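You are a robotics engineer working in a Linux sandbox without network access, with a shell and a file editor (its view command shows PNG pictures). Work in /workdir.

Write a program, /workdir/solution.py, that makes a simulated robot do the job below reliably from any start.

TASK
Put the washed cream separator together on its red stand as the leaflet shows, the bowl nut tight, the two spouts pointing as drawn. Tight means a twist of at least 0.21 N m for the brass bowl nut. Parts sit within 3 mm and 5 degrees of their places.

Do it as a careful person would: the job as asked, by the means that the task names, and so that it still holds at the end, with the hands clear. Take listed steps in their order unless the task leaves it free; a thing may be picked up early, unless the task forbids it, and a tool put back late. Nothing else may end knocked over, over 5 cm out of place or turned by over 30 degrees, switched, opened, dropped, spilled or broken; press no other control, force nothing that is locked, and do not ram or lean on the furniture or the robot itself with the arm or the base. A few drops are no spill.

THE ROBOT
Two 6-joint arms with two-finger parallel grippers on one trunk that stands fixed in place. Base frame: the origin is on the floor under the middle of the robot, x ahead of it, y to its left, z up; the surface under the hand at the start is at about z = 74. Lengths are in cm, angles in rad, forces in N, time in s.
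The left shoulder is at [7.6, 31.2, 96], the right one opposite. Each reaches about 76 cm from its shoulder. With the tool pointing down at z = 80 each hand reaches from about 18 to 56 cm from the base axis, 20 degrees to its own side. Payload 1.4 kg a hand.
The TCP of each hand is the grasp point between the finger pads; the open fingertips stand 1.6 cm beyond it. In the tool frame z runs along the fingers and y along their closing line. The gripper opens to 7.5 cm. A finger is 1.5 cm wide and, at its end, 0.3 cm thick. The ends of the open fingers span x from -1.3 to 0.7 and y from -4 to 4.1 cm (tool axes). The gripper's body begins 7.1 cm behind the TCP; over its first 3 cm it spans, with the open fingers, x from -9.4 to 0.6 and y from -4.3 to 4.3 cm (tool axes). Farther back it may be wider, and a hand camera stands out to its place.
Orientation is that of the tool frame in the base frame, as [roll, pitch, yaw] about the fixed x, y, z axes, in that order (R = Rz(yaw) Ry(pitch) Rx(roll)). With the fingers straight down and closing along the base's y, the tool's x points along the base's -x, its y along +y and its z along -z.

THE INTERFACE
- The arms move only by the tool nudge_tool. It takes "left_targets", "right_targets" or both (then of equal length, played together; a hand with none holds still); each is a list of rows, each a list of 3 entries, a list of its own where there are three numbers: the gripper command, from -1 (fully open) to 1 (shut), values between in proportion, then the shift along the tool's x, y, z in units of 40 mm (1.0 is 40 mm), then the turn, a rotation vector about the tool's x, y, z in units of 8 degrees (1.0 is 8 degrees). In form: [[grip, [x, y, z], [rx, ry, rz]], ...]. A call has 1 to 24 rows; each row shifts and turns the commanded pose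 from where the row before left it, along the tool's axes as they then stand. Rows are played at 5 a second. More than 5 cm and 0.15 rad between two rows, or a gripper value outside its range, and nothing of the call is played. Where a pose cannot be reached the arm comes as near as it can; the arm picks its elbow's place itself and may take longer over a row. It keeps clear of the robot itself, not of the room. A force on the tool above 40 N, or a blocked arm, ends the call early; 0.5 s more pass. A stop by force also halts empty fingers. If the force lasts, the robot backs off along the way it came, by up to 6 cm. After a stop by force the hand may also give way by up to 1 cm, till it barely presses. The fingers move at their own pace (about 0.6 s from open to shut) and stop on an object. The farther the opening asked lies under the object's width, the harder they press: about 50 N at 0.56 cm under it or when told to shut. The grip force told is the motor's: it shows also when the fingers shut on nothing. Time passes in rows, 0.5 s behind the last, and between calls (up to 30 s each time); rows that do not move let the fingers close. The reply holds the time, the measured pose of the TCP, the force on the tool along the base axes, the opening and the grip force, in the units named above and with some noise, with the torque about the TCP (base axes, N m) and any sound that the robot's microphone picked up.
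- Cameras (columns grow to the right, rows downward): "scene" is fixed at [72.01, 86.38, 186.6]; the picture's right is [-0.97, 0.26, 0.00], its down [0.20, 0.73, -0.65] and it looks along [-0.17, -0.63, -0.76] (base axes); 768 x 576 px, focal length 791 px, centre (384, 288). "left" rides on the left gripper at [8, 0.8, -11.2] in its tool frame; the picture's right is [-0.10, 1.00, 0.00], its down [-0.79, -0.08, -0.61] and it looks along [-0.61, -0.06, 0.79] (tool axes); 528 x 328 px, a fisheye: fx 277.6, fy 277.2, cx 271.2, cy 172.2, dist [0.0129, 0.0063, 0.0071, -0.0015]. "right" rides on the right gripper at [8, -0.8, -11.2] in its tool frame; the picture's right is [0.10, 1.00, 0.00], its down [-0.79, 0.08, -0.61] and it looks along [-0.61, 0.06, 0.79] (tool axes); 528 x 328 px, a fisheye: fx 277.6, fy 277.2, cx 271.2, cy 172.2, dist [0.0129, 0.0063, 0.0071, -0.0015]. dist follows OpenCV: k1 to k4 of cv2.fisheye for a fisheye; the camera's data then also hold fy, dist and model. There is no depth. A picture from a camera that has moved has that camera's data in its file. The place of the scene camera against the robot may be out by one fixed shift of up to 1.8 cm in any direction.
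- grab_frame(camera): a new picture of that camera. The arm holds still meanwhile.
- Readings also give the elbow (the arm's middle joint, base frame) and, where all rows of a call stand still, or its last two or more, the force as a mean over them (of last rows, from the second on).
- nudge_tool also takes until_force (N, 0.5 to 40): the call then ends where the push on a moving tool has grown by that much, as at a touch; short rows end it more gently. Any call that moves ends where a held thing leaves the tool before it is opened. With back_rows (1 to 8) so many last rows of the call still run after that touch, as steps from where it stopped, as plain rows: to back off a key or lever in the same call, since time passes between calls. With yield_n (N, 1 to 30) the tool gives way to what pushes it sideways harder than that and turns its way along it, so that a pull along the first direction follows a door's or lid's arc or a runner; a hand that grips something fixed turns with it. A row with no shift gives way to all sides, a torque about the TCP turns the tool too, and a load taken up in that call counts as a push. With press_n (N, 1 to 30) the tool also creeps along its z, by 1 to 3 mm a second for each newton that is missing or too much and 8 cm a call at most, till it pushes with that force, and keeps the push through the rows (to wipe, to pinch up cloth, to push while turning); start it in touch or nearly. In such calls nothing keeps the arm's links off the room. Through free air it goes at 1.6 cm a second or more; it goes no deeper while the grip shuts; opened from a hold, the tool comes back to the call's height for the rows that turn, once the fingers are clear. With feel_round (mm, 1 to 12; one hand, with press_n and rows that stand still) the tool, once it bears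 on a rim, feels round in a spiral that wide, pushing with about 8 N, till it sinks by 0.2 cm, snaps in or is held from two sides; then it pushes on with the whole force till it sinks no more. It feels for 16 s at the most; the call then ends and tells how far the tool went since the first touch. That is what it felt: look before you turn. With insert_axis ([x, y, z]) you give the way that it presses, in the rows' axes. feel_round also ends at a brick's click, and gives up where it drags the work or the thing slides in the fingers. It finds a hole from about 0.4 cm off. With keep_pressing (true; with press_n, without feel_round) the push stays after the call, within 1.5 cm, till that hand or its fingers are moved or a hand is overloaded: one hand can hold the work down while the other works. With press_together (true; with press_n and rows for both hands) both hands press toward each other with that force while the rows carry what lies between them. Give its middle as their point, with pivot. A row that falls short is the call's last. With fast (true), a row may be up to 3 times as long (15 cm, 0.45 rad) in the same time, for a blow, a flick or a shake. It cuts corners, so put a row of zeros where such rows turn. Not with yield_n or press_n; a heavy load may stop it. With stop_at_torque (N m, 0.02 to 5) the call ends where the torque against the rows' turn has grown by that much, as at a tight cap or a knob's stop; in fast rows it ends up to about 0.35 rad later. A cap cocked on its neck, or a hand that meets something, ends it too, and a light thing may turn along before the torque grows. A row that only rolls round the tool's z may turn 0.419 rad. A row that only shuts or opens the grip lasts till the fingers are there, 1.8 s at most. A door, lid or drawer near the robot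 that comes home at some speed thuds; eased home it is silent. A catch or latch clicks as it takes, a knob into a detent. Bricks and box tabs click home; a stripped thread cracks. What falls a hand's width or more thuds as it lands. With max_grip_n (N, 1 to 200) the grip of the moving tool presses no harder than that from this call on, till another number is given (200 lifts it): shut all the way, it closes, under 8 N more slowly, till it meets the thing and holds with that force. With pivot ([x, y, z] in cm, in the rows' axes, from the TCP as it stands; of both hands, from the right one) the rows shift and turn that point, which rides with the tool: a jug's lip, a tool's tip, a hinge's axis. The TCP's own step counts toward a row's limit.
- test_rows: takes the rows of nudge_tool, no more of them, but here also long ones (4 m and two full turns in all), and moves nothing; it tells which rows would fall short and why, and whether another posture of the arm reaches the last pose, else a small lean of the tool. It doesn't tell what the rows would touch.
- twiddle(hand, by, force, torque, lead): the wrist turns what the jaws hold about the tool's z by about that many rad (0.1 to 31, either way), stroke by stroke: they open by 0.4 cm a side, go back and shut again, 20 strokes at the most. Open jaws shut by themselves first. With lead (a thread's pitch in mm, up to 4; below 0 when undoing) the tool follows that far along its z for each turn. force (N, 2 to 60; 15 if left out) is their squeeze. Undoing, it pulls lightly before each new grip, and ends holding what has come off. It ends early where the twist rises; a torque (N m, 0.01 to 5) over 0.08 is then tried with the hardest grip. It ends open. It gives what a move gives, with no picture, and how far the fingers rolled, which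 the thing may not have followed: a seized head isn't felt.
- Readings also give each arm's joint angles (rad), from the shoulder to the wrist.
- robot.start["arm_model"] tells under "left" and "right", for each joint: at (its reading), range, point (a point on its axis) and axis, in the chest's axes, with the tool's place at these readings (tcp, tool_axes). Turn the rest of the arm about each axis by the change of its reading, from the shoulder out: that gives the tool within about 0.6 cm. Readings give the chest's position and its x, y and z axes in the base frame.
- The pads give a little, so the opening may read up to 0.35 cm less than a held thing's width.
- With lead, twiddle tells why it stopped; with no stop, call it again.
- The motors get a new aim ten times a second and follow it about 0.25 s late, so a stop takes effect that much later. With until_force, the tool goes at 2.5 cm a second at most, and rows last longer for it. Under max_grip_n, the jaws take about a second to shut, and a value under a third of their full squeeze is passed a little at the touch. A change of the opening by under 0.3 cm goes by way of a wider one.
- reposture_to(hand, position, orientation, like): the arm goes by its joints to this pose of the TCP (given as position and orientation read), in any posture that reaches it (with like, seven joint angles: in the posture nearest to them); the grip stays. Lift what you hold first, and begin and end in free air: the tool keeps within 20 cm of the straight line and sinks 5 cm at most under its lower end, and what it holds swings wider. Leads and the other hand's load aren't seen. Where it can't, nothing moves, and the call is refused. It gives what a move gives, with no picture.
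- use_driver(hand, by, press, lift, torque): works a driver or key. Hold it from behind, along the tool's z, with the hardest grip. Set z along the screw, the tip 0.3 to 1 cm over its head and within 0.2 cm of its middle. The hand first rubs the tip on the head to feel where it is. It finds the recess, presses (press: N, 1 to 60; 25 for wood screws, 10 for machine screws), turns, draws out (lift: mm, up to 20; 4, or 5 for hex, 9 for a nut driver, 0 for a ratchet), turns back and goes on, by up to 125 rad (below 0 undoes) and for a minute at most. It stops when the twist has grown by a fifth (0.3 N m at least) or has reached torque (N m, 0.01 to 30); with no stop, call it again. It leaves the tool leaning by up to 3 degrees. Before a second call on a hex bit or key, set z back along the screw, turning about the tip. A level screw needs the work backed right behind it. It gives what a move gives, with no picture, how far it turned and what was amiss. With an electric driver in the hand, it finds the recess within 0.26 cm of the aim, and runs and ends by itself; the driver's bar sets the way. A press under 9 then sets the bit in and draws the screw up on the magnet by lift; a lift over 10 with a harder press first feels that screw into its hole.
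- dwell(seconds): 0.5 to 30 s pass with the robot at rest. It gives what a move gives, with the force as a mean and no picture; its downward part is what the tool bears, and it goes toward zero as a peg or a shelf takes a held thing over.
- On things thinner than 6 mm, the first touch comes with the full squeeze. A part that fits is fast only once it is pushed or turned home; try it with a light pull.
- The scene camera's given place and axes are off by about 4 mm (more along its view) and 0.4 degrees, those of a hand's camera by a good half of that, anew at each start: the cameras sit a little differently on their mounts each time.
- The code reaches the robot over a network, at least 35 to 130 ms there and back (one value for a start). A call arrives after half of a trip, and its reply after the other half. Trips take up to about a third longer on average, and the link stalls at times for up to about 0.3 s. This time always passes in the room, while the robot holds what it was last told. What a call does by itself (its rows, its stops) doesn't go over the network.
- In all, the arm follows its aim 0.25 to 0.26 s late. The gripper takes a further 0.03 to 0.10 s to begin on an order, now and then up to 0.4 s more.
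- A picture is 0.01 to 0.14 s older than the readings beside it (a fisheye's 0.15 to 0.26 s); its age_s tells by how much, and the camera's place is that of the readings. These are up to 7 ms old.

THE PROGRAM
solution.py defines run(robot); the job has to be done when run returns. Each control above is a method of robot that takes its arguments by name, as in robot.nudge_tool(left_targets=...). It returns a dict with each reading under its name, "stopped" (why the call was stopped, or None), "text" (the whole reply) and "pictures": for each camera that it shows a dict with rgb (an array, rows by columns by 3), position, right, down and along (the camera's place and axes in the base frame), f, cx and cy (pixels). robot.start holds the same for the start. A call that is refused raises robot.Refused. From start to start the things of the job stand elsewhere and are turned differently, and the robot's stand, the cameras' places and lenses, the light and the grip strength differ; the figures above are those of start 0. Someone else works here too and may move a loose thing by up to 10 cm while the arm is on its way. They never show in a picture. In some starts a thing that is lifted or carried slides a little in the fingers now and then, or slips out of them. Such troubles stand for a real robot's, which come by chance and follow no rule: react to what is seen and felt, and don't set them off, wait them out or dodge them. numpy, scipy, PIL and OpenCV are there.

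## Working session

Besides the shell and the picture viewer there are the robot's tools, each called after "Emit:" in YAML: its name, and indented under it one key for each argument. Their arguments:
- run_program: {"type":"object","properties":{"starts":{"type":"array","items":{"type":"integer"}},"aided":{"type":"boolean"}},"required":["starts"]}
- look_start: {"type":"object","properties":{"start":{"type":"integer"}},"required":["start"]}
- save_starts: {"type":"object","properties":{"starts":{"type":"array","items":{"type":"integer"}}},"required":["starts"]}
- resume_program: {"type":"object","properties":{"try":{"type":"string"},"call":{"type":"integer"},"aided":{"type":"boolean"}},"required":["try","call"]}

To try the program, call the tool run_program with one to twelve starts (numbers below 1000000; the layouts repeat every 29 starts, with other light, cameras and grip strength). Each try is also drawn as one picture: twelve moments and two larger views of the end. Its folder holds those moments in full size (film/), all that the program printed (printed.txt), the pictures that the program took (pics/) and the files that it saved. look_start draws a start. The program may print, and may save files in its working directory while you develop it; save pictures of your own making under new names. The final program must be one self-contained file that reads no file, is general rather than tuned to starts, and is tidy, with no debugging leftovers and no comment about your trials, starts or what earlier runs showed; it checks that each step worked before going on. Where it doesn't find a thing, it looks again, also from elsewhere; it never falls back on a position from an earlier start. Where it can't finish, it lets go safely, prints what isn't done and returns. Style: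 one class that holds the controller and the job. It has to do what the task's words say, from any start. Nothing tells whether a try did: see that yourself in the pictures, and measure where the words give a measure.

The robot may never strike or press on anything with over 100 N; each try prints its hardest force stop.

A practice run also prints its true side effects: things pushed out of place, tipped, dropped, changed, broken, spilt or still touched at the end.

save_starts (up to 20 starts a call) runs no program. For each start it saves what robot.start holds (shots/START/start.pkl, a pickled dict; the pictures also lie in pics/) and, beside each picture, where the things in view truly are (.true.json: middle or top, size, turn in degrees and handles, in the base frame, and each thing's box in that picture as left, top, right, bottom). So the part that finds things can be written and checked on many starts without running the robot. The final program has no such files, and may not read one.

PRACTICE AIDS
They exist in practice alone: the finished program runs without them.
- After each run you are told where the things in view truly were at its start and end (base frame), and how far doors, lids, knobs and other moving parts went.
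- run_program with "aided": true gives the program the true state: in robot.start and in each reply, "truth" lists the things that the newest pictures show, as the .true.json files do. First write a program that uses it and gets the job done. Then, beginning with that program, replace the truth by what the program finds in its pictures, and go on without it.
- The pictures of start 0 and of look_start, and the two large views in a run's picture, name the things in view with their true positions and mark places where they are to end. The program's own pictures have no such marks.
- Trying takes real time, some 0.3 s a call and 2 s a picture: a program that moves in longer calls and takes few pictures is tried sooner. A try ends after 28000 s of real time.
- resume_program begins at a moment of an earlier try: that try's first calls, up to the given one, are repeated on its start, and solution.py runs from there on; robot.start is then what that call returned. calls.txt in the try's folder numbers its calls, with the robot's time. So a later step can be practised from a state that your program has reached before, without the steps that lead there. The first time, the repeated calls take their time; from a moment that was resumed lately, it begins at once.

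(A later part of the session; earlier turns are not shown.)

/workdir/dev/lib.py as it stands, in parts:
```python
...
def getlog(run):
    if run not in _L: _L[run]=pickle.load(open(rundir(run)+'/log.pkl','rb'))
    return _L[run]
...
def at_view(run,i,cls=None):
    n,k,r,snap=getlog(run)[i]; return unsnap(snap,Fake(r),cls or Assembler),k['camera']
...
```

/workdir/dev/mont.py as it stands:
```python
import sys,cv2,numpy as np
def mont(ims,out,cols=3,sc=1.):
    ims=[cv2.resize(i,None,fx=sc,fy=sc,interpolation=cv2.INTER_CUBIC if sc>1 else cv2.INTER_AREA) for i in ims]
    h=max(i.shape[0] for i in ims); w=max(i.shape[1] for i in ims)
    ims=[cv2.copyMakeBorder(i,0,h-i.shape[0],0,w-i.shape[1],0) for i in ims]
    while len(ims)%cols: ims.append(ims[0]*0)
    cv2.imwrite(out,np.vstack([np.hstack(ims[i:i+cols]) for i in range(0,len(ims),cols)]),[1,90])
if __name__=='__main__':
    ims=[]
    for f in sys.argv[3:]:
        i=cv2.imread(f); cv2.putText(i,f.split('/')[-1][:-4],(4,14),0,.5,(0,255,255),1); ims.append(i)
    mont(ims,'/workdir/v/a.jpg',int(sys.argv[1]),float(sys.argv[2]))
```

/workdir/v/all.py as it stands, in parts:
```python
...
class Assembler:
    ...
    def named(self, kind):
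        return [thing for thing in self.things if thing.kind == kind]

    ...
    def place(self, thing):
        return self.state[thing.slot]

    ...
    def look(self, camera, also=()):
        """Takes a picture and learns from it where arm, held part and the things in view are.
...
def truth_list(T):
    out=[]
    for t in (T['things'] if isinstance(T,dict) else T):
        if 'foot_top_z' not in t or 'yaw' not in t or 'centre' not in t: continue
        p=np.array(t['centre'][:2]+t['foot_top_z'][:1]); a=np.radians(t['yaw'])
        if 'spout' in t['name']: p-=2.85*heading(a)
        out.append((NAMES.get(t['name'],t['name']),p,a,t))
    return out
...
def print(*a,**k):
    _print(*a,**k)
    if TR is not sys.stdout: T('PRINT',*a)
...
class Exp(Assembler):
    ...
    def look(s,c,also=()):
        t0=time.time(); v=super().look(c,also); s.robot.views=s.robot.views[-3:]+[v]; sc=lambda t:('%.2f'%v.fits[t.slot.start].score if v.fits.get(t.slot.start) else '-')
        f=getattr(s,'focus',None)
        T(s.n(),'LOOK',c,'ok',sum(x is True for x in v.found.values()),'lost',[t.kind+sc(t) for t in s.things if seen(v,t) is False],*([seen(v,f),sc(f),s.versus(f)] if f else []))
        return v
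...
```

```bash
cd /workdir; python - <<'E'
import pickle,numpy as np
from scipy.spatial.transform import Rotation as R
for run,a in (('025_start6',345),('025_start35',363)):
    L=pickle.load(open(f'runs/{run}/log.pkl','rb')); print(run); o=''
    for i in range(a,len(L)-8):
        n,k,r,_=L[i]
        if n=='grab_frame':
            print(o); o=''
            print(i,[(t['name'][:10],t['yaw'],t['centre'],t['tilt']) for t in r['truth'] if 'nut' in t['name'] or 'base' in t['name']])
        else:
            h='left' if 'left_targets' in k else 'right'; y=R.from_euler('xyz',r[h+'_orientation']).as_matrix()[:,1]
            o+=' [%.0f w%.2f %.2f]'%(np.degrees(np.arctan2(y[1],y[0])),r[h+'_width'],r[h+'_ft_torque'][2])
E
grep -i -n "nut\|screw\|moving" runs/025_start35/printed.txt | head
```

```text
025_start6
 [123 w2.81 0.12] [123 w4.41 0.07] [-178 w4.41 -0.06]
348 [('bowl base', 44.0, [58.1, 8.1, 86.3], 2)]
 [-178 w4.41 -0.05] [-178 w4.41 0.04] [-178 w2.84 0.09] [151 w2.84 -0.09] [151 w4.45 -0.04] [-178 w4.45 -0.03]
355 [('bowl base', 44.0, [58.0, 8.0, 86.2], 1)]
 [-178 w4.45 -0.04] [-178 w2.82 -0.02] [-179 w2.82 -0.13] [-180 w4.38 -0.03] [-178 w4.38 -0.07]
361 [('bowl base', 44.0, [58.0, 8.1, 86.2], 1)]
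 [-178 w2.83 -0.15] [-178 w2.83 -0.13] [-180 w2.82 0.21] [178 w2.82 0.29] [176 w2.83 0.36] [173 w2.83 0.64] [169 w2.85 0.74] [167 w2.87 0.60] [163 w2.87 0.58] [161 w2.88 0.61] [157 w2.87 0.43] [154 w2.88 0.49] [152 w2.84 0.38] [148 w2.84 0.33] [145 w2.82 0.43] [143 w2.84 0.56] [143 w4.43 -0.02]
379 [('bowl base', 43.0, [57.9, 8.0, 86.2], 2)]
 [142 w2.82 0.10] [142 w2.82 0.11] [144 w2.81 -0.18] [147 w2.81 -0.39] [149 w2.82 -0.48] [152 w2.82 -0.44] [155 w2.81 -0.51] [159 w2.81 -0.42] [161 w2.81 -0.51] [165 w2.81 -0.35] [167 w2.81 -0.41] [171 w2.81 -0.39] [174 w2.81 -0.29] [177 w2.81 -0.17] [-180 w2.81 -0.16] [-177 w2.81 -0.14] [-176 w4.43 -0.07]
397 [('bowl base', 44.0, [58.0, 8.0, 86.2], 1)]
 [-176 w2.82 -0.09] [-176 w2.82 -0.10] [-178 w2.82 0.13] [179 w2.81 0.09] [176 w2.81 0.14] [173 w2.84 0.15] [173 w4.42 -0.03]
405 [('bowl base', 44.0, [57.9, 7.9, 86.2], 1)]
025_start35
 [122 w2.90 0.10] [122 w4.37 0.01] [-180 w4.37 -0.05]
366 [('bowl base', 44.0, [58.2, 8.0, 86.3], 3)]
 [-179 w4.37 -0.03] [-179 w4.37 0.01] [-179 w2.89 0.03] [150 w2.89 -0.15] [150 w4.36 -0.03] [-179 w4.36 -0.05]
373 [('bowl base', 44.0, [58.2, 7.9, 86.2], 2)]
 [-179 w4.36 -0.09] [-179 w2.87 -0.09] [178 w2.86 -0.11] [179 w4.35 -0.09] [-179 w4.35 -0.05]
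379 [('bowl base', 44.0, [58.1, 8.0, 86.2], 1)]
 [-179 w2.88 -0.10] [-179 w2.88 -0.08] [180 w2.88 0.19] [177 w2.88 0.21] [174 w2.87 0.34] [171 w2.83 0.24] [167 w2.82 0.24] [165 w2.82 0.28] [163 w2.83 0.41] [159 w2.83 0.86] [157 w2.89 0.83] [154 w2.89 0.76] [151 w2.90 0.71] [148 w2.90 0.64] [144 w2.84 0.51] [142 w2.83 0.44] [142 w4.36 -0.02]
397 [('bowl base', 43.0, [58.0, 7.9, 86.2], 1)]
 [141 w2.86 0.06] [141 w2.86 -0.01] [142 w2.86 -0.32] [144 w2.86 -0.33] [147 w2.86 -0.29] [150 w2.86 -0.26] [154 w2.86 -0.19] [157 w2.86 -0.22] [160 w2.86 -0.13] [163 w2.86 -0.14] [166 w2.86 -0.07] [169 w2.86 -0.14] [172 w2.86 -0.12] [175 w2.86 -0.07] [178 w2.86 -0.12] [-179 w2.86 -0.08] [-179 w4.34 -0.01]
415 [('bowl base', 44.0, [58.1, 8.0, 86.2], 1)]
 [-178 w2.87 -0.08] [-178 w2.87 -0.06] [179 w2.87 0.04] [176 w2.87 0.13] [173 w2.86 0.15] [170 w2.86 0.11] [170 w4.38 0.01]
423 [('bowl base', 44.0, [58.1, 7.9, 86.2], 1)]
```

```bash
cd /workdir; for r in 0 10 12 18; do echo == $r; grep -E "^(STEP|PLAN|MISFIT|POINT|RELAY|PRINT)" runs/025_start$r/trace.txt | cut -c1-170; done; tail -25 runs/025_start12/trace.txt | cut -c1-260
```

```text
== 0
PLAN base right cost 0.02 tilt 40 askew 15 floor 5.6 (-0.5 -0.0 7.1) 5.1s
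PLAN ring right cost 0.07 tilt 45 askew 2 floor 0.1 (-0.8 -0.0 1.5) 3.4s
PLAN holder left cost 0.17 tilt 52 askew -60 floor 2.1 (-0.5 -0.0 3.5) 3.8s
PLAN silver disc right cost 0.03 tilt 45 askew 1 floor -0.6 (-0.8 -0.0 0.9) 7.4s
PLAN silver disc left cost 0.01 tilt 40 askew 5 floor -0.6 (-0.7 -0.0 0.9) 6.2s
PLAN silver disc left cost 0.01 tilt 35 askew -12 floor -0.6 (-0.7 -0.0 1.0) 7.1s
PLAN silver disc left cost 0.00 tilt 35 askew -1 floor -0.6 (-0.7 -0.0 1.0) 2.6s
PLAN silver disc left cost 0.00 tilt 35 askew 1 floor -0.6 (-0.7 -0.0 1.0) 5.4s
PLAN silver disc left cost 0.02 tilt 40 askew -6 floor -0.6 (-0.7 -0.0 0.9) 2.6s
PLAN brass disc left cost 0.00 tilt 35 askew 3 floor -0.6 (-0.7 -0.0 1.0) 7.4s
PLAN hood right cost 0.02 tilt 40 askew -13 floor 0.8 (-0.6 -0.0 2.3) 6.0s
PLAN nut left cost 1.23 tilt 52 askew -90 floor 0.3 (-0.8 -0.0 1.7) 3.3s
PLAN white spout left cost 8.64 tilt 72 askew -9 floor 5.1 (-0.4 -5.6 6.1) 12.7s
RELAY white spout 4 cost 9.7 (38 -27 74) 52s
PLAN yellow spout right cost 0.52 tilt 15 askew -102 floor 1.9 (-0.5 5.6 3.6) 6.3s
PLAN chamber right cost 0.00 tilt 30 askew 4 floor 1.7 (-0.5 -5.6 3.3) 6.3s
PLAN float right cost 0.03 tilt 25 askew -7 floor 0.8 (-0.6 -0.0 2.5) 3.2s
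PLAN tank right cost 0.00 tilt 32 askew -3 floor 6.2 (-0.5 -8.3 7.8) 3.3s
PLAN plug right cost 0.05 tilt 45 askew -31 floor 7.7 (-0.6 -0.0 9.2) 3.8s
STEP white spout t 62
PLAN white spout left cost 8.64 tilt 72 askew -9 floor 5.1 (-0.4 -5.6 6.1) 11.8s
RELAY white spout 4 cost 9.6 (38 -27 74) 38s
MISFIT white spout 0.30 (-0.03 0.13 -0.03) lean (0.8 1.8)
POINT 0.1 stand 134.1±0.5 white spout(47.04 -7.73 81.00) yaw44.0±0.7 TRUE(-0.35 0.71 0.00) tilt0 yaw45.0
STEP yellow spout t 213
PLAN yellow spout right cost 0.51 tilt 15 askew -101 floor 1.9 (-0.5 5.6 3.6) 2.6s
MISFIT yellow spout 0.25 (0.02 -0.02 0.07) lean (0.1 0.5)
POINT 0.2 stand 134.1±0.5 yellow spout(47.16 -7.49 87.00) yaw-136.1±0.6 TRUE(-0.47 0.34 0.00) tilt0 yaw-137.0
STEP chamber t 283
PLAN chamber right cost 0.00 tilt 30 askew 4 floor 1.7 (-0.5 -5.6 3.3) 3.0s
MISFIT chamber 0.17 (0.03 -0.07 -0.02) lean (0.1 0.9)
STEP float t 332
PLAN float right cost 0.02 tilt 30 askew -7 floor 0.8 (-0.6 -0.0 2.5) 0.7s
MISFIT float 0.81 (0.36 0.04 0.04) lean (1.1)
STEP tank t 378
PLAN tank right cost 0.00 tilt 32 askew -3 floor 6.2 (-0.5 -8.3 7.8) 0.9s
MISFIT tank 0.18 (0.05 0.07 -0.01) lean (0.3 0.5)
STEP plug t 428
PLAN plug right cost 0.05 tilt 45 askew -31 floor 7.7 (-0.6 -0.0 9.2) 5.1s
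MISFIT plug 2.39 (0.10 0.09 -0.04) lean (7.2)
MISFIT plug 2.22 (0.07 0.11 0.02) lean (6.7)
MISFIT plug 3.37 (0.11 0.15 0.07) lean (10.1)
PRINT Trying again: the plug has slipped out of the fingers.
MISFIT plug 1.18 (0.19 0.12 0.24) lean (3.5)
PRINT calls 229 real 1220 cpu 278
== 10
PLAN base left cost 0.00 tilt 30 askew 3 floor 5.6 (-0.5 -0.0 7.2) 5.3s
PLAN ring right cost 0.07 tilt 45 askew 2 floor 0.1 (-0.8 -0.0 1.5) 3.2s
PLAN holder left cost 3.36 tilt 35 askew -16 floor 2.1 (-0.6 -0.0 3.7) 3.0s
RELAY holder 10 cost 3.4 (46 -2 74) 50s
PLAN silver disc right cost 0.03 tilt 45 askew 2 floor -0.6 (-0.8 -0.0 0.9) 7.4s
PLAN silver disc left cost 0.01 tilt 40 askew -2 floor -0.6 (-0.7 -0.0 0.9) 6.3s
PLAN silver disc left cost 0.00 tilt 35 askew -4 floor -0.6 (-0.7 -0.0 1.0) 4.3s
PLAN silver disc left cost 0.00 tilt 30 askew 4 floor -0.6 (-0.6 -0.0 1.0) 6.4s
PLAN silver disc left cost 0.00 tilt 30 askew 2 floor -0.6 (-0.6 -0.0 1.0) 4.3s
PLAN silver disc left cost 0.00 tilt 30 askew 2 floor -0.6 (-0.6 -0.0 1.0) 3.1s
PLAN brass disc left cost 0.00 tilt 30 askew 3 floor -0.6 (-0.6 -0.0 1.0) 6.2s
PLAN hood left cost 0.02 tilt 40 askew -4 floor 0.8 (-0.6 -0.0 2.3) 3.7s
PLAN nut left cost 0.00 tilt 30 askew 4 floor 0.3 (-0.6 -0.0 2.0) 3.9s
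PLAN white spout left cost 1.13 tilt 48 askew -73 floor 5.1 (-0.7 -5.6 6.5) 3.0s
PLAN yellow spout right cost 0.17 tilt 48 askew -64 floor 1.9 (-0.5 5.6 3.3) 3.2s
PLAN chamber left cost 0.02 tilt 40 askew -14 floor 1.7 (-0.6 -5.6 3.2) 4.8s
PLAN float left cost 24.56 tilt 60 askew -38 floor 0.8 (-0.8 -0.0 2.1) 1.8s
RELAY float 10 cost 9.6 (43 -10 74) 35s
PLAN tank right cost 0.07 tilt 51 askew -11 floor 6.2 (-0.4 -8.3 7.6) 0.6s
PLAN plug left cost 0.07 tilt 52 askew -4 floor 7.7 (-0.6 -0.0 9.1) 1.0s
STEP white spout t 190
PLAN white spout left cost 1.13 tilt 48 askew -73 floor 5.1 (-0.7 -5.6 6.5) 1.1s
MISFIT white spout 0.30 (-0.02 -0.13 0.04) lean (0.4 0.4)
POINT 38.7 stand 179.5±0.5 white spout(52.87 7.62 81.00) yaw50.8±0.9 TRUE(0.18 0.23 0.00) tilt0 yaw52.0
PLAN white spout left cost 0.06 tilt 35 askew -24 floor 5.1 (-0.6 -5.6 6.7) 1.2s
MISFIT white spout 0.25 (0.02 -0.03 0.07) lean (0.2 0.4)
POINT 0.3 stand 179.3±0.5 white spout(52.89 7.64 81.00) yaw89.0±0.7 TRUE(0.21 0.31 0.00) tilt0 yaw90.0
STEP yellow spout t 298
PLAN yellow spout right cost 0.17 tilt 48 askew -64 floor 1.9 (-0.5 5.6 3.3) 1.4s
PRINT         ~~~~~~~~~~~~~~~~~~~~~^^^^^^^^^^^^^^^
PRINT calls 115 real 725 cpu 180
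== 12
PLAN base left cost 0.01 tilt 35 askew -4 floor 2.2 (-0.5 -0.0 3.8) 3.9s
PLAN ring left cost 0.07 tilt 45 askew -1 floor 0.1 (-0.8 -0.0 1.5) 1.4s
PLAN holder left cost 0.03 tilt 45 askew -1 floor 2.1 (-0.6 -0.0 3.6) 0.8s
PLAN silver disc left cost 0.03 tilt 45 askew 5 floor -0.6 (-0.8 -0.0 0.9) 3.1s
PLAN silver disc left cost 0.01 tilt 40 askew -2 floor -0.6 (-0.7 -0.0 0.9) 5.8s
PLAN silver disc left cost 0.01 tilt 40 askew -3 floor -0.6 (-0.7 -0.0 0.9) 5.7s
PLAN silver disc left cost 0.01 tilt 40 askew 2 floor -0.6 (-0.7 -0.0 0.9) 8.1s
PLAN silver disc left cost 0.01 tilt 40 askew 1 floor -0.6 (-0.7 -0.0 0.9) 4.0s
PLAN silver disc left cost 0.01 tilt 40 askew 1 floor -0.6 (-0.7 -0.0 0.9) 2.5s
PLAN brass disc left cost 0.01 tilt 40 askew 2 floor -0.6 (-0.7 -0.0 0.9) 5.9s
PLAN hood left cost 0.43 tilt 63 askew 1 floor 5.2 (-0.9 -0.0 6.4) 3.2s
PLAN nut left cost 0.02 tilt 40 askew -5 floor 0.3 (-0.8 -0.0 1.9) 2.9s
PLAN white spout left cost 21.44 tilt 70 askew 13 floor 5.1 (-1.4 5.6 6.1) 5.0s
RELAY white spout 7 cost 21.2 (64 45 74) 45s
PLAN yellow spout right cost 1.37 tilt 52 askew 77 floor 1.9 (-0.4 -5.6 3.3) 5.5s
PLAN chamber right cost 0.07 tilt 52 askew -11 floor 1.7 (-0.5 -5.6 3.1) 3.8s
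PLAN float left cost 0.09 tilt 45 askew 39 floor 0.8 (-0.8 -0.0 2.3) 1.9s
PLAN tank right cost 0.09 tilt 56 askew 6 floor 6.2 (-0.3 8.3 7.5) 1.2s
PLAN plug left cost 0.15 tilt 65 askew 3 floor 7.7 (-0.4 -0.0 8.8) 1.7s
STEP white spout t 64
PLAN white spout left cost 21.62 tilt 70 askew 13 floor 5.1 (-1.4 5.6 6.1) 4.2s
RELAY white spout 7 cost 21.4 (64 45 74) 30s
PRINT Trying again: the white spout is not where it was.
PLAN white spout left cost 6.58 tilt 70 askew 22 floor 5.1 (-0.4 5.6 6.1) 1.2s
RELAY white spout 7 cost 6.9 (63 40 74) 14s
MISFIT white spout 0.29 (0.06 -0.02 -0.22) lean (0.9 2.2)
POINT 40.3 stand -180.3±0.5 white spout(57.38 7.75 81.06) yaw130.0±10.5 TRUE(0.55 0.16 -0.06) tilt0 yaw130.0
PLAN white spout left cost 0.24 tilt 48 askew 23 floor 5.1 (-0.7 5.6 6.5) 1.1s
MISFIT white spout 0.38 (-0.09 0.15 0.02) lean (0.1)
POINT 0.6 stand -180.5±0.5 white spout(57.45 7.73 81.04) yaw88.9±0.8 TRUE(0.45 0.22 -0.04) tilt0 yaw90.0
STEP yellow spout t 384
PLAN yellow spout right cost 1.38 tilt 52 askew 78 floor 1.9 (-0.4 -5.6 3.3) 1.3s
MISFIT yellow spout 0.19 (-0.06 -0.06 0.02) lean (0.3 0.2)
POINT 59.3 stand -180.4±0.5 yellow spout(57.43 7.73 87.00) yaw-31.1±0.7 TRUE(0.53 0.14 0.00) tilt0 yaw-31.0
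PLAN yellow spout left cost 0.08 tilt 45 askew 13 floor 1.9 (-0.5 -5.6 3.4) 1.7s
MISFIT yellow spout 0.22 (-0.06 0.08 0.04) lean (0.4 0.3)
POINT 3.1 stand -180.4±0.5 yellow spout(57.45 7.73 87.09) yaw-93.6±0.9 TRUE(0.50 0.22 -0.09) tilt0 yaw-91.0
PLAN yellow spout left cost 0.01 tilt 40 askew 3 floor 1.9 (-0.5 5.6 3.4) 3.9s
MISFIT yellow spout 0.39 (-0.08 0.06 0.12) lean (0.3 0.9)
POINT 0.0 stand -180.4±0.5 yellow spout(57.49 7.79 87.10) yaw-90.4±1.0 TRUE(0.51 0.26 -0.10) tilt0 yaw-88.0
STEP chamber t 575
PLAN chamber right cost 0.07 tilt 52 askew -11 floor 1.7 (-0.5 -5.6 3.1) 3.1s
MISFIT chamber 0.33 (0.08 0.13 0.02) lean (2.4 0.3)
STEP float t 637
PLAN float left cost 0.05 tilt 40 askew 8 floor 0.8 (-0.8 -0.0 2.4) 2.3s
MISFIT float 0.75 (0.23 0.10 -0.06) lean (2.3)
STEP tank t 697
PLAN tank right cost 0.09 tilt 56 askew -4 floor 6.2 (-0.3 -8.3 7.5) 1.3s
MISFIT tank 0.75 (0.32 0.11 -0.04) lean (1.6 0.9)
STEP plug t 752
PLAN plug left cost 0.13 tilt 63 askew 3 floor 7.7 (-0.4 -0.0 8.9) 0.7s
MISFIT plug None (0.19 0.18 -0.02) lean ()
PRINT ~~~~~~~~~~~~~~~~~~~~~~~~~~~~~~~~~~~~~^^^
PRINT calls 329 real 1551 cpu 380
== 18
PLAN base right cost 0.00 tilt 30 askew -3 floor 5.6 (-0.5 -0.0 7.2) 3.6s
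PLAN ring right cost 0.13 tilt 45 askew 40 floor 0.1 (-0.8 -0.0 1.5) 3.1s
PLAN holder right cost 0.01 tilt 25 askew 10 floor 2.1 (-0.5 -0.0 3.8) 1.7s
PLAN silver disc right cost 0.03 tilt 45 askew 3 floor -0.6 (-0.8 -0.0 0.9) 4.4s
PLAN silver disc right cost 0.04 tilt 40 askew -34 floor -0.6 (-0.7 -0.0 0.9) 6.1s
PLAN silver disc right cost 0.00 tilt 35 askew 2 floor -0.6 (-0.7 -0.0 1.0) 6.5s
PLAN silver disc right cost 0.00 tilt 30 askew 1 floor -0.6 (-0.6 -0.0 1.0) 6.2s
PLAN silver disc right cost 0.00 tilt 35 askew -1 floor -0.6 (-0.7 -0.0 1.0) 5.7s
PLAN silver disc right cost 0.01 tilt 40 askew 7 floor -0.6 (-0.7 -0.0 0.9) 6.5s
PLAN brass disc right cost 0.00 tilt 30 askew -3 floor -0.6 (-0.6 -0.0 1.0) 6.5s
PLAN hood right cost 0.01 tilt 40 askew -9 floor 0.8 (-0.6 -0.0 2.3) 4.7s
PLAN nut right cost 0.00 tilt 30 askew -4 floor 0.3 (-0.6 -0.0 2.0) 1.5s
PLAN white spout right cost 2.10 tilt 68 askew 25 floor 5.1 (-0.4 5.6 6.2) 5.7s
PLAN yellow spout right cost 0.21 tilt 30 askew 61 floor 1.9 (-0.5 -5.6 3.5) 3.0s
PLAN chamber right cost 0.00 tilt 30 askew 1 floor 1.7 (-0.5 5.6 3.3) 4.0s
PLAN float right cost 0.07 tilt 30 askew -44 floor 0.8 (-0.6 -0.0 2.5) 2.8s
PLAN tank right cost 0.00 tilt 32 askew 2 floor 6.2 (-0.5 -8.3 7.8) 3.5s
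PLAN plug right cost 0.00 tilt 35 askew -7 floor 7.7 (-0.6 -0.0 9.3) 3.0s
STEP white spout t 56
PLAN white spout right cost 2.26 tilt 68 askew -25 floor 5.1 (-0.4 -5.6 6.2) 5.2s
MISFIT white spout 0.22 (0.08 0.03 0.07) lean (1.9 0.4)
POINT 42.8 stand 135.1±0.5 white spout(42.74 -39.50 81.08) yaw87.9±0.7 TRUE(0.46 0.55 -0.08) tilt0 yaw88.0
PLAN white spout right cost 0.21 tilt 30 askew 24 floor 5.1 (-0.6 -5.6 6.7) 4.0s
MISFIT white spout 0.57 (-0.08 0.05 0.17) lean (0.3 0.5)
POINT 0.6 stand 135.1±0.5 white spout(42.68 -39.42 81.05) yaw45.7±0.7 TRUE(0.55 0.57 -0.05) tilt0 yaw46.0
STEP yellow spout t 227
PLAN yellow spout right cost 0.21 tilt 30 askew 61 floor 1.9 (-0.5 -5.6 3.5) 0.8s
MISFIT yellow spout 0.44 (0.05 0.03 0.13) lean (0.3 0.5)
POINT 0.0 stand 135.1±0.5 yellow spout(42.75 -39.43 87.00) yaw-134.8±0.7 TRUE(0.47 0.54 0.00) tilt0 yaw-135.0
STEP chamber t 288
PLAN chamber right cost 0.01 tilt 30 askew 21 floor 1.7 (-0.5 5.6 3.3) 1.2s
MISFIT chamber 0.27 (-0.04 -0.07 0.08) lean (0.1 0.3)
STEP float t 339
PLAN float right cost 0.08 tilt 30 askew -44 floor 0.8 (-0.6 -0.0 2.5) 0.8s
MISFIT float 1.15 (-0.07 -0.51 0.23) lean (2.0)
MISFIT float 1.14 (0.03 -0.51 0.30) lean (2.3)
STEP tank t 404
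PLAN tank right cost 0.00 tilt 32 askew 2 floor 6.2 (-0.5 -8.3 7.8) 1.7s
MISFIT tank 0.50 (-0.00 0.04 0.15) lean (0.3 0.1)
STEP plug t 455
PLAN plug right cost 0.01 tilt 35 askew -7 floor 7.7 (-0.6 -0.0 9.3) 1.8s
MISFIT plug 1.49 (-0.02 0.09 0.05) lean (4.5)
MISFIT plug 0.88 (-0.07 0.07 0.06) lean (2.6)
PRINT calls 245 real 1243 cpu 278
  File "solution.py", line 1921, in job
    (job1 if any(abs(p-x)<.05 for x in NUTS) else job2)(A)
    ~~~~~~~~~~~~~~~~~~~~~~~~~~~~~~~~~~~~~~~~~~~~~~~~~~~^^^
  File "solution.py", line 1917, in job2
    A.park('left'); A.park('right'); A.look('scene')
    ~~~~~~^^^^^^^^
  File "solution.py", line 1473, in park
    self.travel(hand, goal)
    ~~~~~~~~~~~^^^^^^^^^^^^
  File "solution.py", line 1454, in travel
    raise Mishap(f"the {hand} arm stopped on its way")
<run_path>.Mishap: the left arm stopped on its way

PRINT ~~~~~~~~~~~~~~~~~~~~~~~~~~~~~~~~~~~~~^^^
  File "solution.py", line 1917, in job2
    A.park('left'); A.park('right'); A.look('scene')
    ~~~~~~^^^^^^^^
  File "solution.py", line 1473, in park
    self.travel(hand, goal)
    ~~~~~~~~~~~^^^^^^^^^^^^
  File "solution.py", line 1454, in travel
    raise Mishap(f"the {hand} arm stopped on its way")
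<run_path>.Mishap: the left arm stopped on its way

PRINT calls 329 real 1551 cpu 380
```

```bash
cd /workdir; awk '/STEP plug/{f=1} f' runs/025_start0/trace.txt | cut -c1-200 | grep -v route | head -80;  echo; awk '/STEP plug/{f=1} f' runs/025_start12/trace.txt | cut -c1-330 | head -28
```

```text
STEP plug t 428
PLAN plug right cost 0.05 tilt 45 askew -31 floor 7.7 (-0.6 -0.0 9.2) 5.1s
167   r travel (49.3 7.7 88.6) miss (0.06 -0.01 -0.15) (0.1 0.1 0.0) F(0 0 2) Tz-0.02/-0.01 w4.03 g0.1 
168 LOOK right ok 11 lost [] True 0.61 plug(49.93 7.79 75.65)
169   r pick (49.3 7.7 87.0) miss (0.00 0.03 0.02) (0.1 -0.1 0.1) F(-0 0 2) Tz-0.06/-0.02 w4.03 g0.0 
170   r pick (49.3 7.7 84.8) miss (-0.01 -0.04 -0.02) (0.1 -0.1 0.1) F(0 0 1) Tz-0.03/0.01 w4.03 g0.1 
171   r shut F(-3 -4 0) Tz-0.04/0.02 w2.08 g23.1 
172   r pick (49.3 7.8 88.2) miss (0.03 0.08 0.19) (-0.1 0.0 0.0) F(-2 -1 -2) Tz0.02/0.0 w2.08 g22.6 
173 LOOK right ok 11 lost [] True 0.57 plug(49.24 7.53 78.59) lean5.4
174   r travel (46.5 -8.1 113.1) miss (0.11 -0.25 -0.06) (0.2 0.1 0.3) F(-4 -2 -4) Tz-0.04/0.01 w2.08 g23.0 
175 LOOK right ok 2 lost [] True 0.66 plug(47.74 -7.14 104.09) lean3.6
176   r lower (46.3 -8.1 111.7) miss (-0.20 0.02 -0.08) (-0.4 0.3 -0.0) F(-3 -1 -4) Tz-0.01/-0.03 w2.08 g22.6 
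177 LOOK right ok 2 lost [] True 0.67 plug(47.52 -7.58 102.32) lean0.2
178   r settle (46.3 -8.2 111.7) miss (-0.04 -0.06 0.06) (0.3 -0.4 -0.1) F(2 1 0) Tz-0.02/-0.02 w2.08 g22.5 
179   r settle (46.3 -8.2 111.7) miss (0.17 0.04 0.13) (0.4 -0.4 -0.2) F(4 1 3) Tz0.0/0.01 w2.08 g22.9 
180   r settle (46.3 -8.2 111.7) miss (0.10 0.13 0.11) (0.2 -0.3 -0.0) F(1 1 0) Tz0.04/-0.02 w2.08 g22.9 
181   r settle (46.3 -8.2 111.7) miss (-0.06 -0.01 0.01) (-0.1 0.2 -0.1) F(5 3 4) Tz0.01/-0.03 w2.08 g22.8 
182   r lower (46.3 -8.2 105.3) miss (0.03 0.08 -0.07) (-0.2 0.2 -0.1) F(4 3 1) Tz0.0/-0.03 w2.08 g23.0 
183   r settle (46.3 -8.2 105.2) miss (0.01 -0.08 -0.17) (-0.1 0.3 0.1) F(-2 -3 -1) Tz0.06/-0.02 w2.08 g22.8 
184   r settle (46.3 -8.2 105.2) miss (-0.00 0.05 0.05) (-0.2 -0.0 0.1) F(-1 -0 1) Tz0.01/-0.01 w2.08 g23.0 
185   r lower (46.3 -8.2 104.1) miss (-0.04 -0.00 -0.15) (0.0 -0.2 0.2) F(-0 -1 1) Tz0.0/0.01 w2.08 g22.9 
186   r lower (46.3 -8.2 103.7) miss (-0.15 0.01 -0.18) (-0.2 0.5 0.1) F(0 -0 4) Tz-0.04/-0.01 w2.08 g22.9 
187 LOOK right ok 3 lost [] True 0.71 plug(47.72 -7.28 94.48) lean2.0
188   r open F(2 1 1) Tz0.01/-0.03 w4.02 g0.0 
189 LOOK right ok 3 lost [] True 0.63 plug(47.18 -7.60 94.37)
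MISFIT plug 2.39 (0.10 0.09 -0.04) lean (7.2)
190   r shut F(-0 0 -0) Tz0.0/-0.04 w2.11 g23.3 
191   r put (46.4 -8.0 113.4) miss (-0.17 -0.10 -0.11) (0.0 0.1 0.0) F(-3 -2 -5) Tz0.01/-0.02 w2.11 g23.3 
192   r travel (46.1 -8.2 113.4) miss (-0.13 -0.07 -0.04) (-0.0 -0.0 0.0) F(-4 -2 -4) Tz0.02/0.05 w2.11 g23.5 
193 LOOK right ok 3 lost [] True 0.65 plug(46.92 -7.90 103.99) lean3.4
194   r lower (46.0 -8.3 111.8) miss (0.20 0.11 0.21) (0.7 -0.8 0.1) F(4 2 3) Tz0.0/0.0 w2.11 g23.2 
195 LOOK right ok 2 lost [] True 0.63 plug(46.86 -7.89 102.11) lean1.5
196   r settle (45.9 -8.4 111.7) miss (-0.05 -0.00 0.02) (0.1 0.4 0.0) F(4 2 3) Tz-0.02/0.01 w2.11 g22.9 
197   r lower (45.9 -8.4 105.3) miss (-0.14 -0.01 -0.25) (-0.1 0.5 0.0) F(4 2 2) Tz0.0/0.0 w2.11 g23.4 
198   r settle (45.9 -8.4 105.2) miss (-0.10 -0.06 -0.12) (-0.1 0.4 -0.1) F(3 2 1) Tz0.0/0.0 w2.11 g23.3 
199   r settle (45.9 -8.4 105.2) miss (-0.12 -0.05 -0.08) (-0.1 0.2 -0.1) F(-1 -1 1) Tz0.04/-0.01 w2.11 g23.1 
200   r settle (45.9 -8.4 105.2) miss (-0.05 0.02 0.04) (-0.1 0.2 0.1) F(4 2 2) Tz0.03/0.02 w2.11 g22.8 
201   r lower (45.9 -8.4 104.1) miss (0.02 -0.11 -0.08) (-0.0 -0.0 -0.1) F(-1 0 0) Tz0.03/0.02 w2.11 g23.3 
202   r lower (45.9 -8.4 103.7) miss (-0.02 -0.04 -0.09) (-0.2 0.3 -0.1) F(2 2 5) Tz-0.03/0.04 w2.11 g23.1 
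203 LOOK right ok 3 lost [] True 0.70 plug(46.94 -7.70 94.42) lean3.8
204   r open F(1 1 0) Tz0.01/0.02 w3.98 g0.1 
205 LOOK right ok 3 lost [] True 0.60 plug(47.15 -7.58 94.42)
MISFIT plug 2.22 (0.07 0.11 0.02) lean (6.7)
206   r shut F(0 -1 0) Tz0.02/0.0 w2.09 g22.8 
207   r put (46.0 -8.2 113.3) miss (-0.09 -0.16 0.07) (0.1 0.1 -0.1) F(-3 -2 -4) Tz0.03/-0.02 w2.09 g23.3 
208   r travel (45.7 -8.5 113.3) miss (0.11 -0.02 0.27) (0.5 -0.6 0.2) F(3 1 2) Tz-0.01/0.02 w2.09 g23.2 
209 LOOK right ok 2 lost [] True 0.71 plug(47.32 -7.52 103.68) lean1.1
210   r lower (45.3 -8.8 111.7) miss (-0.12 0.02 0.01) (0.1 -0.2 0.0) F(4 3 3) Tz-0.02/-0.01 w2.09 g22.5 
211 LOOK right ok 2 lost [] True 0.71 plug(47.30 -7.71 102.37) lean1.3
212   r settle (45.1 -8.8 111.5) miss (0.00 -0.02 0.04) (-0.1 0.2 -0.0) F(4 2 2) Tz-0.02/-0.03 w2.09 g23.0 
213   r lower (45.1 -8.8 105.2) miss (0.09 -0.07 -0.12) (-0.2 0.3 -0.1) F(4 2 2) Tz0.03/-0.04 w2.09 g23.1 
214   r settle (45.1 -8.8 105.0) miss (-0.05 0.07 -0.25) (-0.1 0.1 0.1) F(-1 -0 1) Tz-0.02/0.0 w2.09 g23.2 
215   r settle (45.1 -8.8 105.0) miss (0.01 -0.02 0.01) (-0.1 0.0 -0.1) F(0 0 3) Tz0.0/-0.02 w2.09 g22.8 
216   r lower (45.1 -8.8 104.0) miss (-0.04 -0.04 -0.05) (-0.2 0.2 -0.1) F(1 1 2) Tz0.03/-0.01 w2.09 g22.9 
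217   r lower (45.1 -8.8 103.6) miss (-0.10 -0.12 -0.18) (-0.2 0.2 -0.1) F(1 2 4) Tz0.0/0.0 w2.09 g23.3 
218 LOOK right ok 2 lost [] True 0.70 plug(47.57 -7.30 94.51) lean1.3
219   r open F(0 0 -1) Tz-0.01/-0.01 w3.97 g0.2 
220 LOOK right ok 2 lost [] True 0.48 plug(47.21 -7.52 94.47)
MISFIT plug 3.37 (0.11 0.15 0.07) lean (10.1)
221   r shut F(-1 0 0) Tz0.01/0.02 w0.0 g33.6 
222   r put (45.3 -8.7 113.1) miss (0.10 -0.13 -0.32) (0.1 0.1 -0.3) F(-3 -2 -4) Tz0.01/0.02 w0.0 g33.7 
223   r travel (44.8 -8.9 113.2) miss (-0.07 -0.15 -0.14) (-0.2 0.1 -0.2) F(-1 -1 -3) Tz0.04/0.01 w0.0 g34.0 
PRINT Trying again: the plug has slipped out of the fingers.
224   r open F(-2 -1 -3) Tz0.01/-0.02 w4.02 g0.0 
225   r recover (44.8 -8.7 116.5) miss (-0.06 -0.18 -0.07) (0.1 0.0 -0.1) F(-3 -2 -4) Tz0.01/-0.01 w4.02 g0.0 
226   r travel (41.9 -10.7 104.8) miss (0.03 0.13 -0.11) (0.4 0.0 0.2) F(-1 -0 2) Tz-0.01/-0.03 w7.5 g0.1 
227 LOOK right ok 8 lost [] True 0.51 plug(47.27 -7.57 94.64)
MISFIT plug 1.18 (0.19 0.12 0.24) lean (3.5)
CK 17 227
228   r travel (17.0 -53.6 100.0) miss (0.15 -0.13 -0.32) (0.0 -0.1 0.2) F(2 -3 1) Tz-0.03/-0.01 w7.5 g0.0 
229 LOOK scene ok 18 lost [] True 0.45 plug(47.25 -7.53 94.57)
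PRINT calls 229 real 1220 cpu 278

STEP plug t 752
PLAN plug left cost 0.13 tilt 63 askew 3 floor 7.7 (-0.4 -0.0 8.9) 0.7s
    route risk 0.77 legs 3 top 105 3.0s
299   r travel (17.0 -53.6 100.0) miss (0.00 -0.23 -0.08) (-0.1 -0.1 0.2) F(1 0 1) Tz-0.03/-0.01 w7.49 g0.0 
    route risk 0.26 legs 2 top 100 0.8s
300   l travel (49.9 20.0 88.3) miss (0.42 0.14 -0.07) (-0.2 -0.4 -0.2) F(-3 1 -0) Tz0.03/0.0 w4.44 g0.1 
301 LOOK left ok 6 lost [] True 0.62 plug(50.40 19.90 75.58) TRUE(0.30 0.20 -0.18) tilt0
302   l pick (50.0 20.0 86.7) miss (-0.08 0.16 -0.06) (-0.0 0.1 0.1) F(-2 0 2) Tz0.02/0.01 w3.95 g0.0 
303   l settle (50.0 20.0 86.7) miss (-0.07 -0.04 0.01) (0.0 0.1 -0.1) F(1 -1 1) Tz-0.01/-0.02 w3.95 g0.0 
304   l pick (50.0 20.0 84.5) miss (-0.12 -0.07 -0.12) (0.1 0.2 -0.1) F(-0 -1 3) Tz0.08/0.01 w3.95 g0.0 
305   l settle (50.0 20.0 84.5) miss (0.00 0.15 0.03) (0.1 0.1 0.2) F(-3 1 -0) Tz-0.06/-0.03 w3.95 g0.0 
306   l settle (50.0 20.0 84.5) miss (-0.04 -0.02 0.01) (0.1 0.1 0.0) F(-3 0 -0) Tz0.01/0.0 w3.95 g0.0 
307   l shut F(-2 0 -0) Tz-0.03/0.02 w2.08 g22.1 
308   l pick (50.1 20.0 87.9) miss (0.20 0.05 0.13) (-0.0 -0.1 0.2) F(0 -0 -3) Tz0.02/-0.01 w2.08 g22.7 
309 LOOK left ok 6 lost [] True 0.66 plug(50.39 19.79 78.70) lean2.1 TRUE(0.11 0.41 -0.10) tilt0
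    route risk 1.04 legs 3 top 116 4.2s
310   l travel (57.6 7.9 112.9) miss (0.28 0.11 0.04) (-0.1 -0.4 -0.4) F(-4 2 -3) Tz0.08/-0.01 w2.08 g23.1 
311 LOOK left ok 2 lost [] True 0.66 plug(57.96 7.39 103.89) lean2.3 TRUE(0.04 0.71 -0.09) tilt3
312   l lower (57.6 7.9 111.4) miss (-0.18 0.21 -0.28) (0.3 0.5 0.1) F(-6 3 -4) Tz0.06/-0.05 w2.08 g23.3 
313 LOOK left ok 2 lost [] True 0.64 plug(58.06 7.46 102.65) lean0.4 TRUE(0.14 0.54 -0.15) tilt4
314   l settle (57.5 7.9 111.3) miss (-0.04 0.07 0.26) (-0.4 -0.4 0.1) F(-2 -0 -2) Tz0.04/0.04 w2.08 g22.5 
315   l settle (57.5 7.9 111.3) miss (0.05 -0.02 0.12) (-0.3 -0.2 0.1) F(5 -2 1) Tz0.07/-0.01 w2.08 g23.0 
316   l settle (57.5 7.9 111.3) miss (0.13 -0.08 0.04) (-0.0 0.2 0.0) F(6 -2 4) Tz0.01/-0.05 w2.08 g22.7 
317   l settle (57.5 7.9 111.3) miss (-0.03 0.01 -0.44) (0.2 0.6 0.1) F(-4 1 -2) Tz0.01/0.0 w2.08 g23.0 
318   l lower (57.5 7.9 104.9) miss (-0.31 0.03 -0.43) (0.4 0.9 0.1) F(3 -1 4) Tz0.04/-0.05 w2.07 g22.7 
319   l settle (57.5 7.9 104.8) miss (-0.33 0.21 -0.51) (0.5 1.4 0.2) F(3 -2 6) Tz0.05/0.02 w2.07 g22.0 
320   l settle (57.5 7.9 104.8) miss (-0.33 0.17 -0.49) (0.6 1.2 -0.1) F(5 -1 7) Tz-0.06/-0.02 w2.07 g22.4 
321   l settle (57.5 7.9 104.8) miss (-0.29 0.12 -0.44) (0.5 1.0 -0.1) F(-3 1 2) Tz0.03/0.0 w2.07 g22.6 
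```

```bash
cd /workdir; for r in 0 12 18; do python - <<E
import pickle
L=pickle.load(open('runs/025_start$r/log.pkl','rb'))
for i in range(len(L)-1,0,-1):
    if L[i][0]=='grab_frame':
        print($r,i,[(t['name'],t['centre'],t['tilt'],t['foot_top_z']) for t in L[i][2]['truth'] if any(k in t['name'] for k in('tank','float','spout'))]); break
E
done
```

```text
0 229 [('white milk spout', [48.7, -5.0, 84.3], 0, [81.0, 87.6]), ('yellow cream spout', [44.6, -9.0, 89.0], 0, [87.0, 91.0]), ('blue float chamber', [46.6, -7.0, 92.2], 0, [90.4, 94.0]), ('orange float', [46.8, -7.0, 92.4], 0, [91.4, 93.4]), ('milk tank', [46.5, -7.1, 97.6], 0, [93.4, 101.9])]
12 327 [('white milk spout', [58.0, 10.9, 84.3], 0, [81.0, 87.6]), ('yellow cream spout', [57.9, 5.3, 89.0], 0, [87.0, 91.0]), ('blue float chamber', [57.8, 8.3, 92.2], 0, [90.4, 94.0]), ('milk tank', [57.8, 8.3, 97.6], 0, [93.4, 101.9]), ('black tank stopper', [57.7, 8.4, 99.2], 1, [94.4, 103.9])]
18 245 [('white milk spout', [45.0, -36.9, 84.3], 0, [81.0, 87.6]), ('yellow cream spout', [41.0, -40.9, 89.0], 0, [87.0, 91.0]), ('blue float chamber', [42.8, -38.8, 92.2], 0, [90.4, 94.0]), ('orange float', [42.7, -38.8, 92.4], 0, [91.4, 93.4]), ('milk tank', [42.7, -38.8, 97.6], 0, [93.4, 101.9])]
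```

```bash
cd /workdir/dev; cat > a1.py <<'E'
from lib import *
for run in sys.argv[1:]:
    L=getlog(run); idx=[i for i,x in enumerate(L) if x[0]=='grab_frame' and x[3]]
    tr={}
    for i in idx:
        for t in truth_list(L[i][2]['truth']): tr[t[0]]=t[1]
    A,c=at_view(run,idx[-1]); A.look(c); st=A.named('stand')[0]; print(run,'stand',A.place(st))
    for t in A.things:
        if t.fitted and t.kind in tr: print('  ',t.kind,'est rel stand',A.place(t)-A.place(st),'true',tr[t.kind],'true-est',tr[t.kind]-A.place(t))
E
python a1.py 025_start0 025_start12 025_start18; cd ..; awk '/STEP plug/{f=1} f' runs/025_start12/trace.txt | cut -c1-400 | sed -n 29,42p; python - <<'E'
import pickle
L=pickle.load(open('/workdir/runs/025_start12/log.pkl','rb')); print(L[-1][2]['text']); print(L[-1][2]['stopped'])
E
```

```text
025_start0 stand [47.07 -7.7  74.01]
   float est rel stand [ 0.27  0.02 17.18] true [46.8 -7.  91.4] true-est [-0.54  0.68  0.22]
   chamber est rel stand [ 0.11  0.01 16.39] true [46.6 -7.  90.4] true-est [-0.59  0.69  0.  ]
   yellow spout est rel stand [ 0.06  0.   13.02] true [46.68 -7.06 87.  ] true-est [-0.45  0.64 -0.02]
   tank est rel stand [-0.09  0.   19.43] true [46.5 -7.1 93.4] true-est [-0.48  0.6  -0.03]
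   white spout est rel stand [0.01 0.06 7.04] true [46.68 -7.02 81.  ] true-est [-0.4   0.62 -0.04]
025_start12 stand [57.61  7.62 74.01]
   float est rel stand [ 0.26  0.21 17.4 ] true [58.3  8.1 91.4] true-est [ 0.42  0.27 -0.01]
   chamber est rel stand [ 0.14  0.15 16.42] true [57.8  8.3 90.4] true-est [ 0.04  0.52 -0.03]
   yellow spout est rel stand [ 0.03  0.12 13.09] true [57.85  8.15 87.  ] true-est [ 0.21  0.41 -0.11]
   plug est rel stand [ 0.19  0.18 20.38] true [57.7  8.4 94.4] true-est [-0.1   0.59  0.  ]
   tank est rel stand [ 0.26  0.29 19.52] true [57.8  8.3 93.4] true-est [-0.07  0.38 -0.13]
   white spout est rel stand [-0.07  0.05  7.07] true [58.    8.05 81.  ] true-est [ 0.46  0.38 -0.09]
025_start18 stand [ 42.7  -39.38  73.97]
   float est rel stand [-0.03  0.   17.47] true [ 42.7 -38.8  91.4] true-est [ 0.03  0.58 -0.03]
   yellow spout est rel stand [-0.04  0.04 13.12] true [ 42.98 -38.85  87.  ] true-est [ 0.31  0.5  -0.09]
   chamber est rel stand [-0.03  0.   16.5 ] true [ 42.8 -38.8  90.4] true-est [ 0.13  0.58 -0.06]
   white spout est rel stand [-0.01  0.06  7.08] true [ 43.02 -38.95  81.  ] true-est [ 0.33  0.37 -0.05]
   tank est rel stand [-0.25  0.11 19.4 ] true [ 42.7 -38.8  93.4] true-est [0.25 0.47 0.04]
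322   l settle (57.5 7.9 104.8) miss (-0.33 0.09 -0.41) (0.4 0.9 -0.1) F(-2 1 4) Tz0.03/0.02 w2.07 g23.1 
323   l lower (57.5 7.9 103.7) miss (-0.55 0.18 -1.17) (1.1 2.4 -0.0) F(1 -0 11) Tz0.02/-0.02 w2.07 g22.6 
324   l lower (57.5 7.9 103.3) miss (-0.11 0.22 0.30) (0.3 0.1 0.2) F(-2 2 7) Tz-0.06/-0.04 w2.07 g22.5 
325 LOOK left ok 1 lost ['tank0.25'] True 0.45 plug(58.80 6.98 94.34) lean7.4 TRUE(-0.70 1.22 -0.04) tilt6
326   l open F(-0 1 0) Tz0.0/0.04 w3.99 g0.0 
327 LOOK left ok 2 lost [] None - plug(57.80 7.81 94.40) TRUE(-0.10 0.59 0.00) tilt1
MISFIT plug None (0.19 0.18 -0.02) lean ()
328   l withdraw (55.9 8.6 106.8) miss (0.19 0.01 0.17) (-0.3 -0.6 0.0) F(-6 3 -3) Tz-0.03/-0.02 w3.99 g0.1 
CK 17 328
    route risk 1.27 legs 3 top 106 2.9s
329   l travel (17.0 53.6 100.0) miss (-0.48 0.55 -6.32) (-1.2 0.6 2.0) F(-2 -4 -4) Tz0.02/-0.04 w7.48 g0.0 left hand out of reach, approached as far as the arm can: row 24 (row 24: joint 4 at its end (1 is at the shoulder); short by 0.9 cm and 0.035 rad)
Traceback (most recent call last):
  File "solution.py", line 1897, in run
    try: job(A)
time_s: 827.6
left_position: [17.65, 52.49, 106.34]
left_orientation: [3.135, 0.14, -1.986]
left_wrist_force: [-1.8, -4.1, -4.0]
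left_ft_torque: [-0.04, 0.0, 0.02]
left_width: 7.48
left_grip_force: 0.0
left_joint angles: [-1.094, 0.019, 0.0, 1.454, 1.527, 1.587, 0.061]
left_elbow: [7.02, 32.13, 122.26]
left hand out of reach, approached as far as the arm can: row 24 (row 24: joint 4 at its end (1 is at the shoulder); short by 0.9 cm and 0.035 rad)
right_position: [18.06, -54.35, 100.5]
right_orientation: [3.133, 0.195, 1.929]
right_wrist_force: [0.3, 0.5, -0.2]
right_ft_torque: [0.01, -0.03, -0.04]
right_width: 7.49
right_grip_force: 0.1
right_joint angles: [-1.121, -0.012, 0.0, 1.721, 1.236, 1.581, 0.091]
right_elbow: [6.72, -31.55, 122.43]
left joints allow a turn about the tool's z of: [2.269, -2.094]
chest position: [0.02, -0.0, 96.01]
chest axes: [[1.0, 0.0, 0.0], [0.0, 1.0, 0.0], [0.0, 0.0, 1.0]]
None
```

```bash
cd /workdir; awk '/STEP chamber/{f=1} f' runs/025_start12/trace.txt | grep -E "LOOK|MISFIT|open" | cut -c1-200 | head -40
```

```text
223 LOOK right ok 6 lost [] True 0.67 chamber(65.15 -7.72 73.98) TRUE(0.45 0.32 0.02) tilt0
228 LOOK right ok 5 lost [] True 0.58 chamber(64.88 -7.63 75.84) lean0.3 TRUE(0.22 0.23 -0.04) tilt0
229 LOOK scene ok 19 lost [] True 0.41 chamber(64.80 -7.65 75.83) lean0.3 TRUE(0.30 0.25 -0.03) tilt0
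231 LOOK right ok 4 lost [] True 0.65 chamber(56.68 7.97 92.40) lean1.8 TRUE(0.52 0.13 -0.40) tilt2
232 LOOK scene ok 19 lost [] True 0.62 chamber(56.72 7.98 92.40) lean1.9 TRUE(0.48 0.12 -0.40) tilt2
234 LOOK right ok 4 lost [] True 0.67 chamber(57.65 7.79 91.50) lean0.4 TRUE(0.45 0.21 -0.20) tilt0
235 LOOK scene ok 19 lost [] True 0.62 chamber(57.68 7.83 91.48) lean0.4 TRUE(0.42 0.17 -0.18) tilt0
240 LOOK right ok 4 lost [] True 0.73 chamber(57.72 8.02 90.61) lean0.7 TRUE(0.38 0.08 -0.21) tilt1
241 LOOK scene ok 19 lost [] True 0.61 chamber(57.74 8.04 90.60) lean0.8 TRUE(0.36 0.06 -0.20) tilt1
242   r open F(2 1 0) Tz-0.01/0.04 w1.96 g0.0 
243 LOOK right ok 4 lost [] True 0.66 chamber(57.62 7.96 90.41) TRUE(0.48 0.14 -0.01) tilt0
244 LOOK scene ok 19 lost [] True 0.60 chamber(57.67 7.98 90.42) TRUE(0.43 0.12 -0.02) tilt0
MISFIT chamber 0.33 (0.08 0.13 0.02) lean (2.4 0.3)
250 LOOK left ok 5 lost [] True 0.60 float(51.34 -5.85 73.89) TRUE(0.46 0.15 0.11) tilt0
255 LOOK left ok 5 lost [] True 0.48 float(51.21 -5.67 76.01) lean1.8 TRUE(0.49 0.27 -0.01) tilt0
257 LOOK left ok 4 lost [] True 0.44 float(57.37 7.71 96.36) lean0.4 TRUE(0.53 0.19 -0.06) tilt2
259 LOOK left ok 5 lost [] True 0.48 float(57.31 7.67 94.11) lean1.0 TRUE(0.59 0.23 -0.11) tilt2
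267 LOOK left ok 6 lost [] True 0.77 float(57.86 7.80 91.46) lean1.4 TRUE(0.54 0.30 0.04) tilt1
268   l open F(-0 -1 1) Tz0.0/-0.01 w6.54 g0.0 
269 LOOK left ok 6 lost [] True 0.70 float(57.86 7.77 91.34) TRUE(0.54 0.33 0.06) tilt0
MISFIT float 0.75 (0.23 0.10 -0.06) lean (2.3)
274 LOOK right ok 1 lost [] True 0.69 tank(70.97 -26.02 74.04) TRUE(0.53 0.52 -0.04) tilt0
279 LOOK right ok 1 lost [] True 0.58 tank(70.40 -26.14 75.56) lean1.6 TRUE(0.50 0.54 -0.46) tilt1
280 LOOK scene ok 19 lost [] True 0.53 tank(70.35 -26.11 75.52) lean1.3 TRUE(0.55 0.51 -0.42) tilt1
283 LOOK right ok 1 lost [] True 0.58 tank(57.26 7.48 95.37) lean1.5 TRUE(0.34 0.62 -0.27) tilt1
284 LOOK scene ok 18 lost [] True 0.55 tank(57.26 7.54 95.36) lean1.4 TRUE(0.34 0.56 -0.26) tilt1
286 LOOK right ok 2 lost [] True 0.52 tank(57.51 7.68 93.93) lean1.6 TRUE(0.39 0.52 -0.13) tilt1
287 LOOK scene ok 18 lost [] True 0.58 tank(57.50 7.68 93.97) lean1.2 TRUE(0.40 0.52 -0.17) tilt1
292 LOOK right ok 1 lost [] True 0.54 tank(57.82 7.78 93.56) lean0.5 TRUE(0.28 0.42 -0.26) tilt1
293 LOOK scene ok 18 lost [] True 0.56 tank(57.83 7.78 93.60) lean0.6 TRUE(0.27 0.42 -0.30) tilt1
294   r open F(3 2 1) Tz-0.03/0.04 w2.17 g0.0 
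295 LOOK right ok 1 lost [] True 0.55 tank(57.96 7.74 93.32) TRUE(0.24 0.56 0.08) tilt0
296 LOOK scene ok 17 lost [] True 0.56 tank(57.94 7.73 93.36) TRUE(0.26 0.57 0.04) tilt0
MISFIT tank 0.75 (0.32 0.11 -0.04) lean (1.6 0.9)
301 LOOK left ok 6 lost [] True 0.62 plug(50.40 19.90 75.58) TRUE(0.30 0.20 -0.18) tilt0
309 LOOK left ok 6 lost [] True 0.66 plug(50.39 19.79 78.70) lean2.1 TRUE(0.11 0.41 -0.10) tilt0
311 LOOK left ok 2 lost [] True 0.66 plug(57.96 7.39 103.89) lean2.3 TRUE(0.04 0.71 -0.09) tilt3
313 LOOK left ok 2 lost [] True 0.64 plug(58.06 7.46 102.65) lean0.4 TRUE(0.14 0.54 -0.15) tilt4
325 LOOK left ok 1 lost ['tank0.25'] True 0.45 plug(58.80 6.98 94.34) lean7.4 TRUE(-0.70 1.22 -0.04) tilt6
326   l open F(-0 1 0) Tz0.0/0.04 w3.99 g0.0 
```

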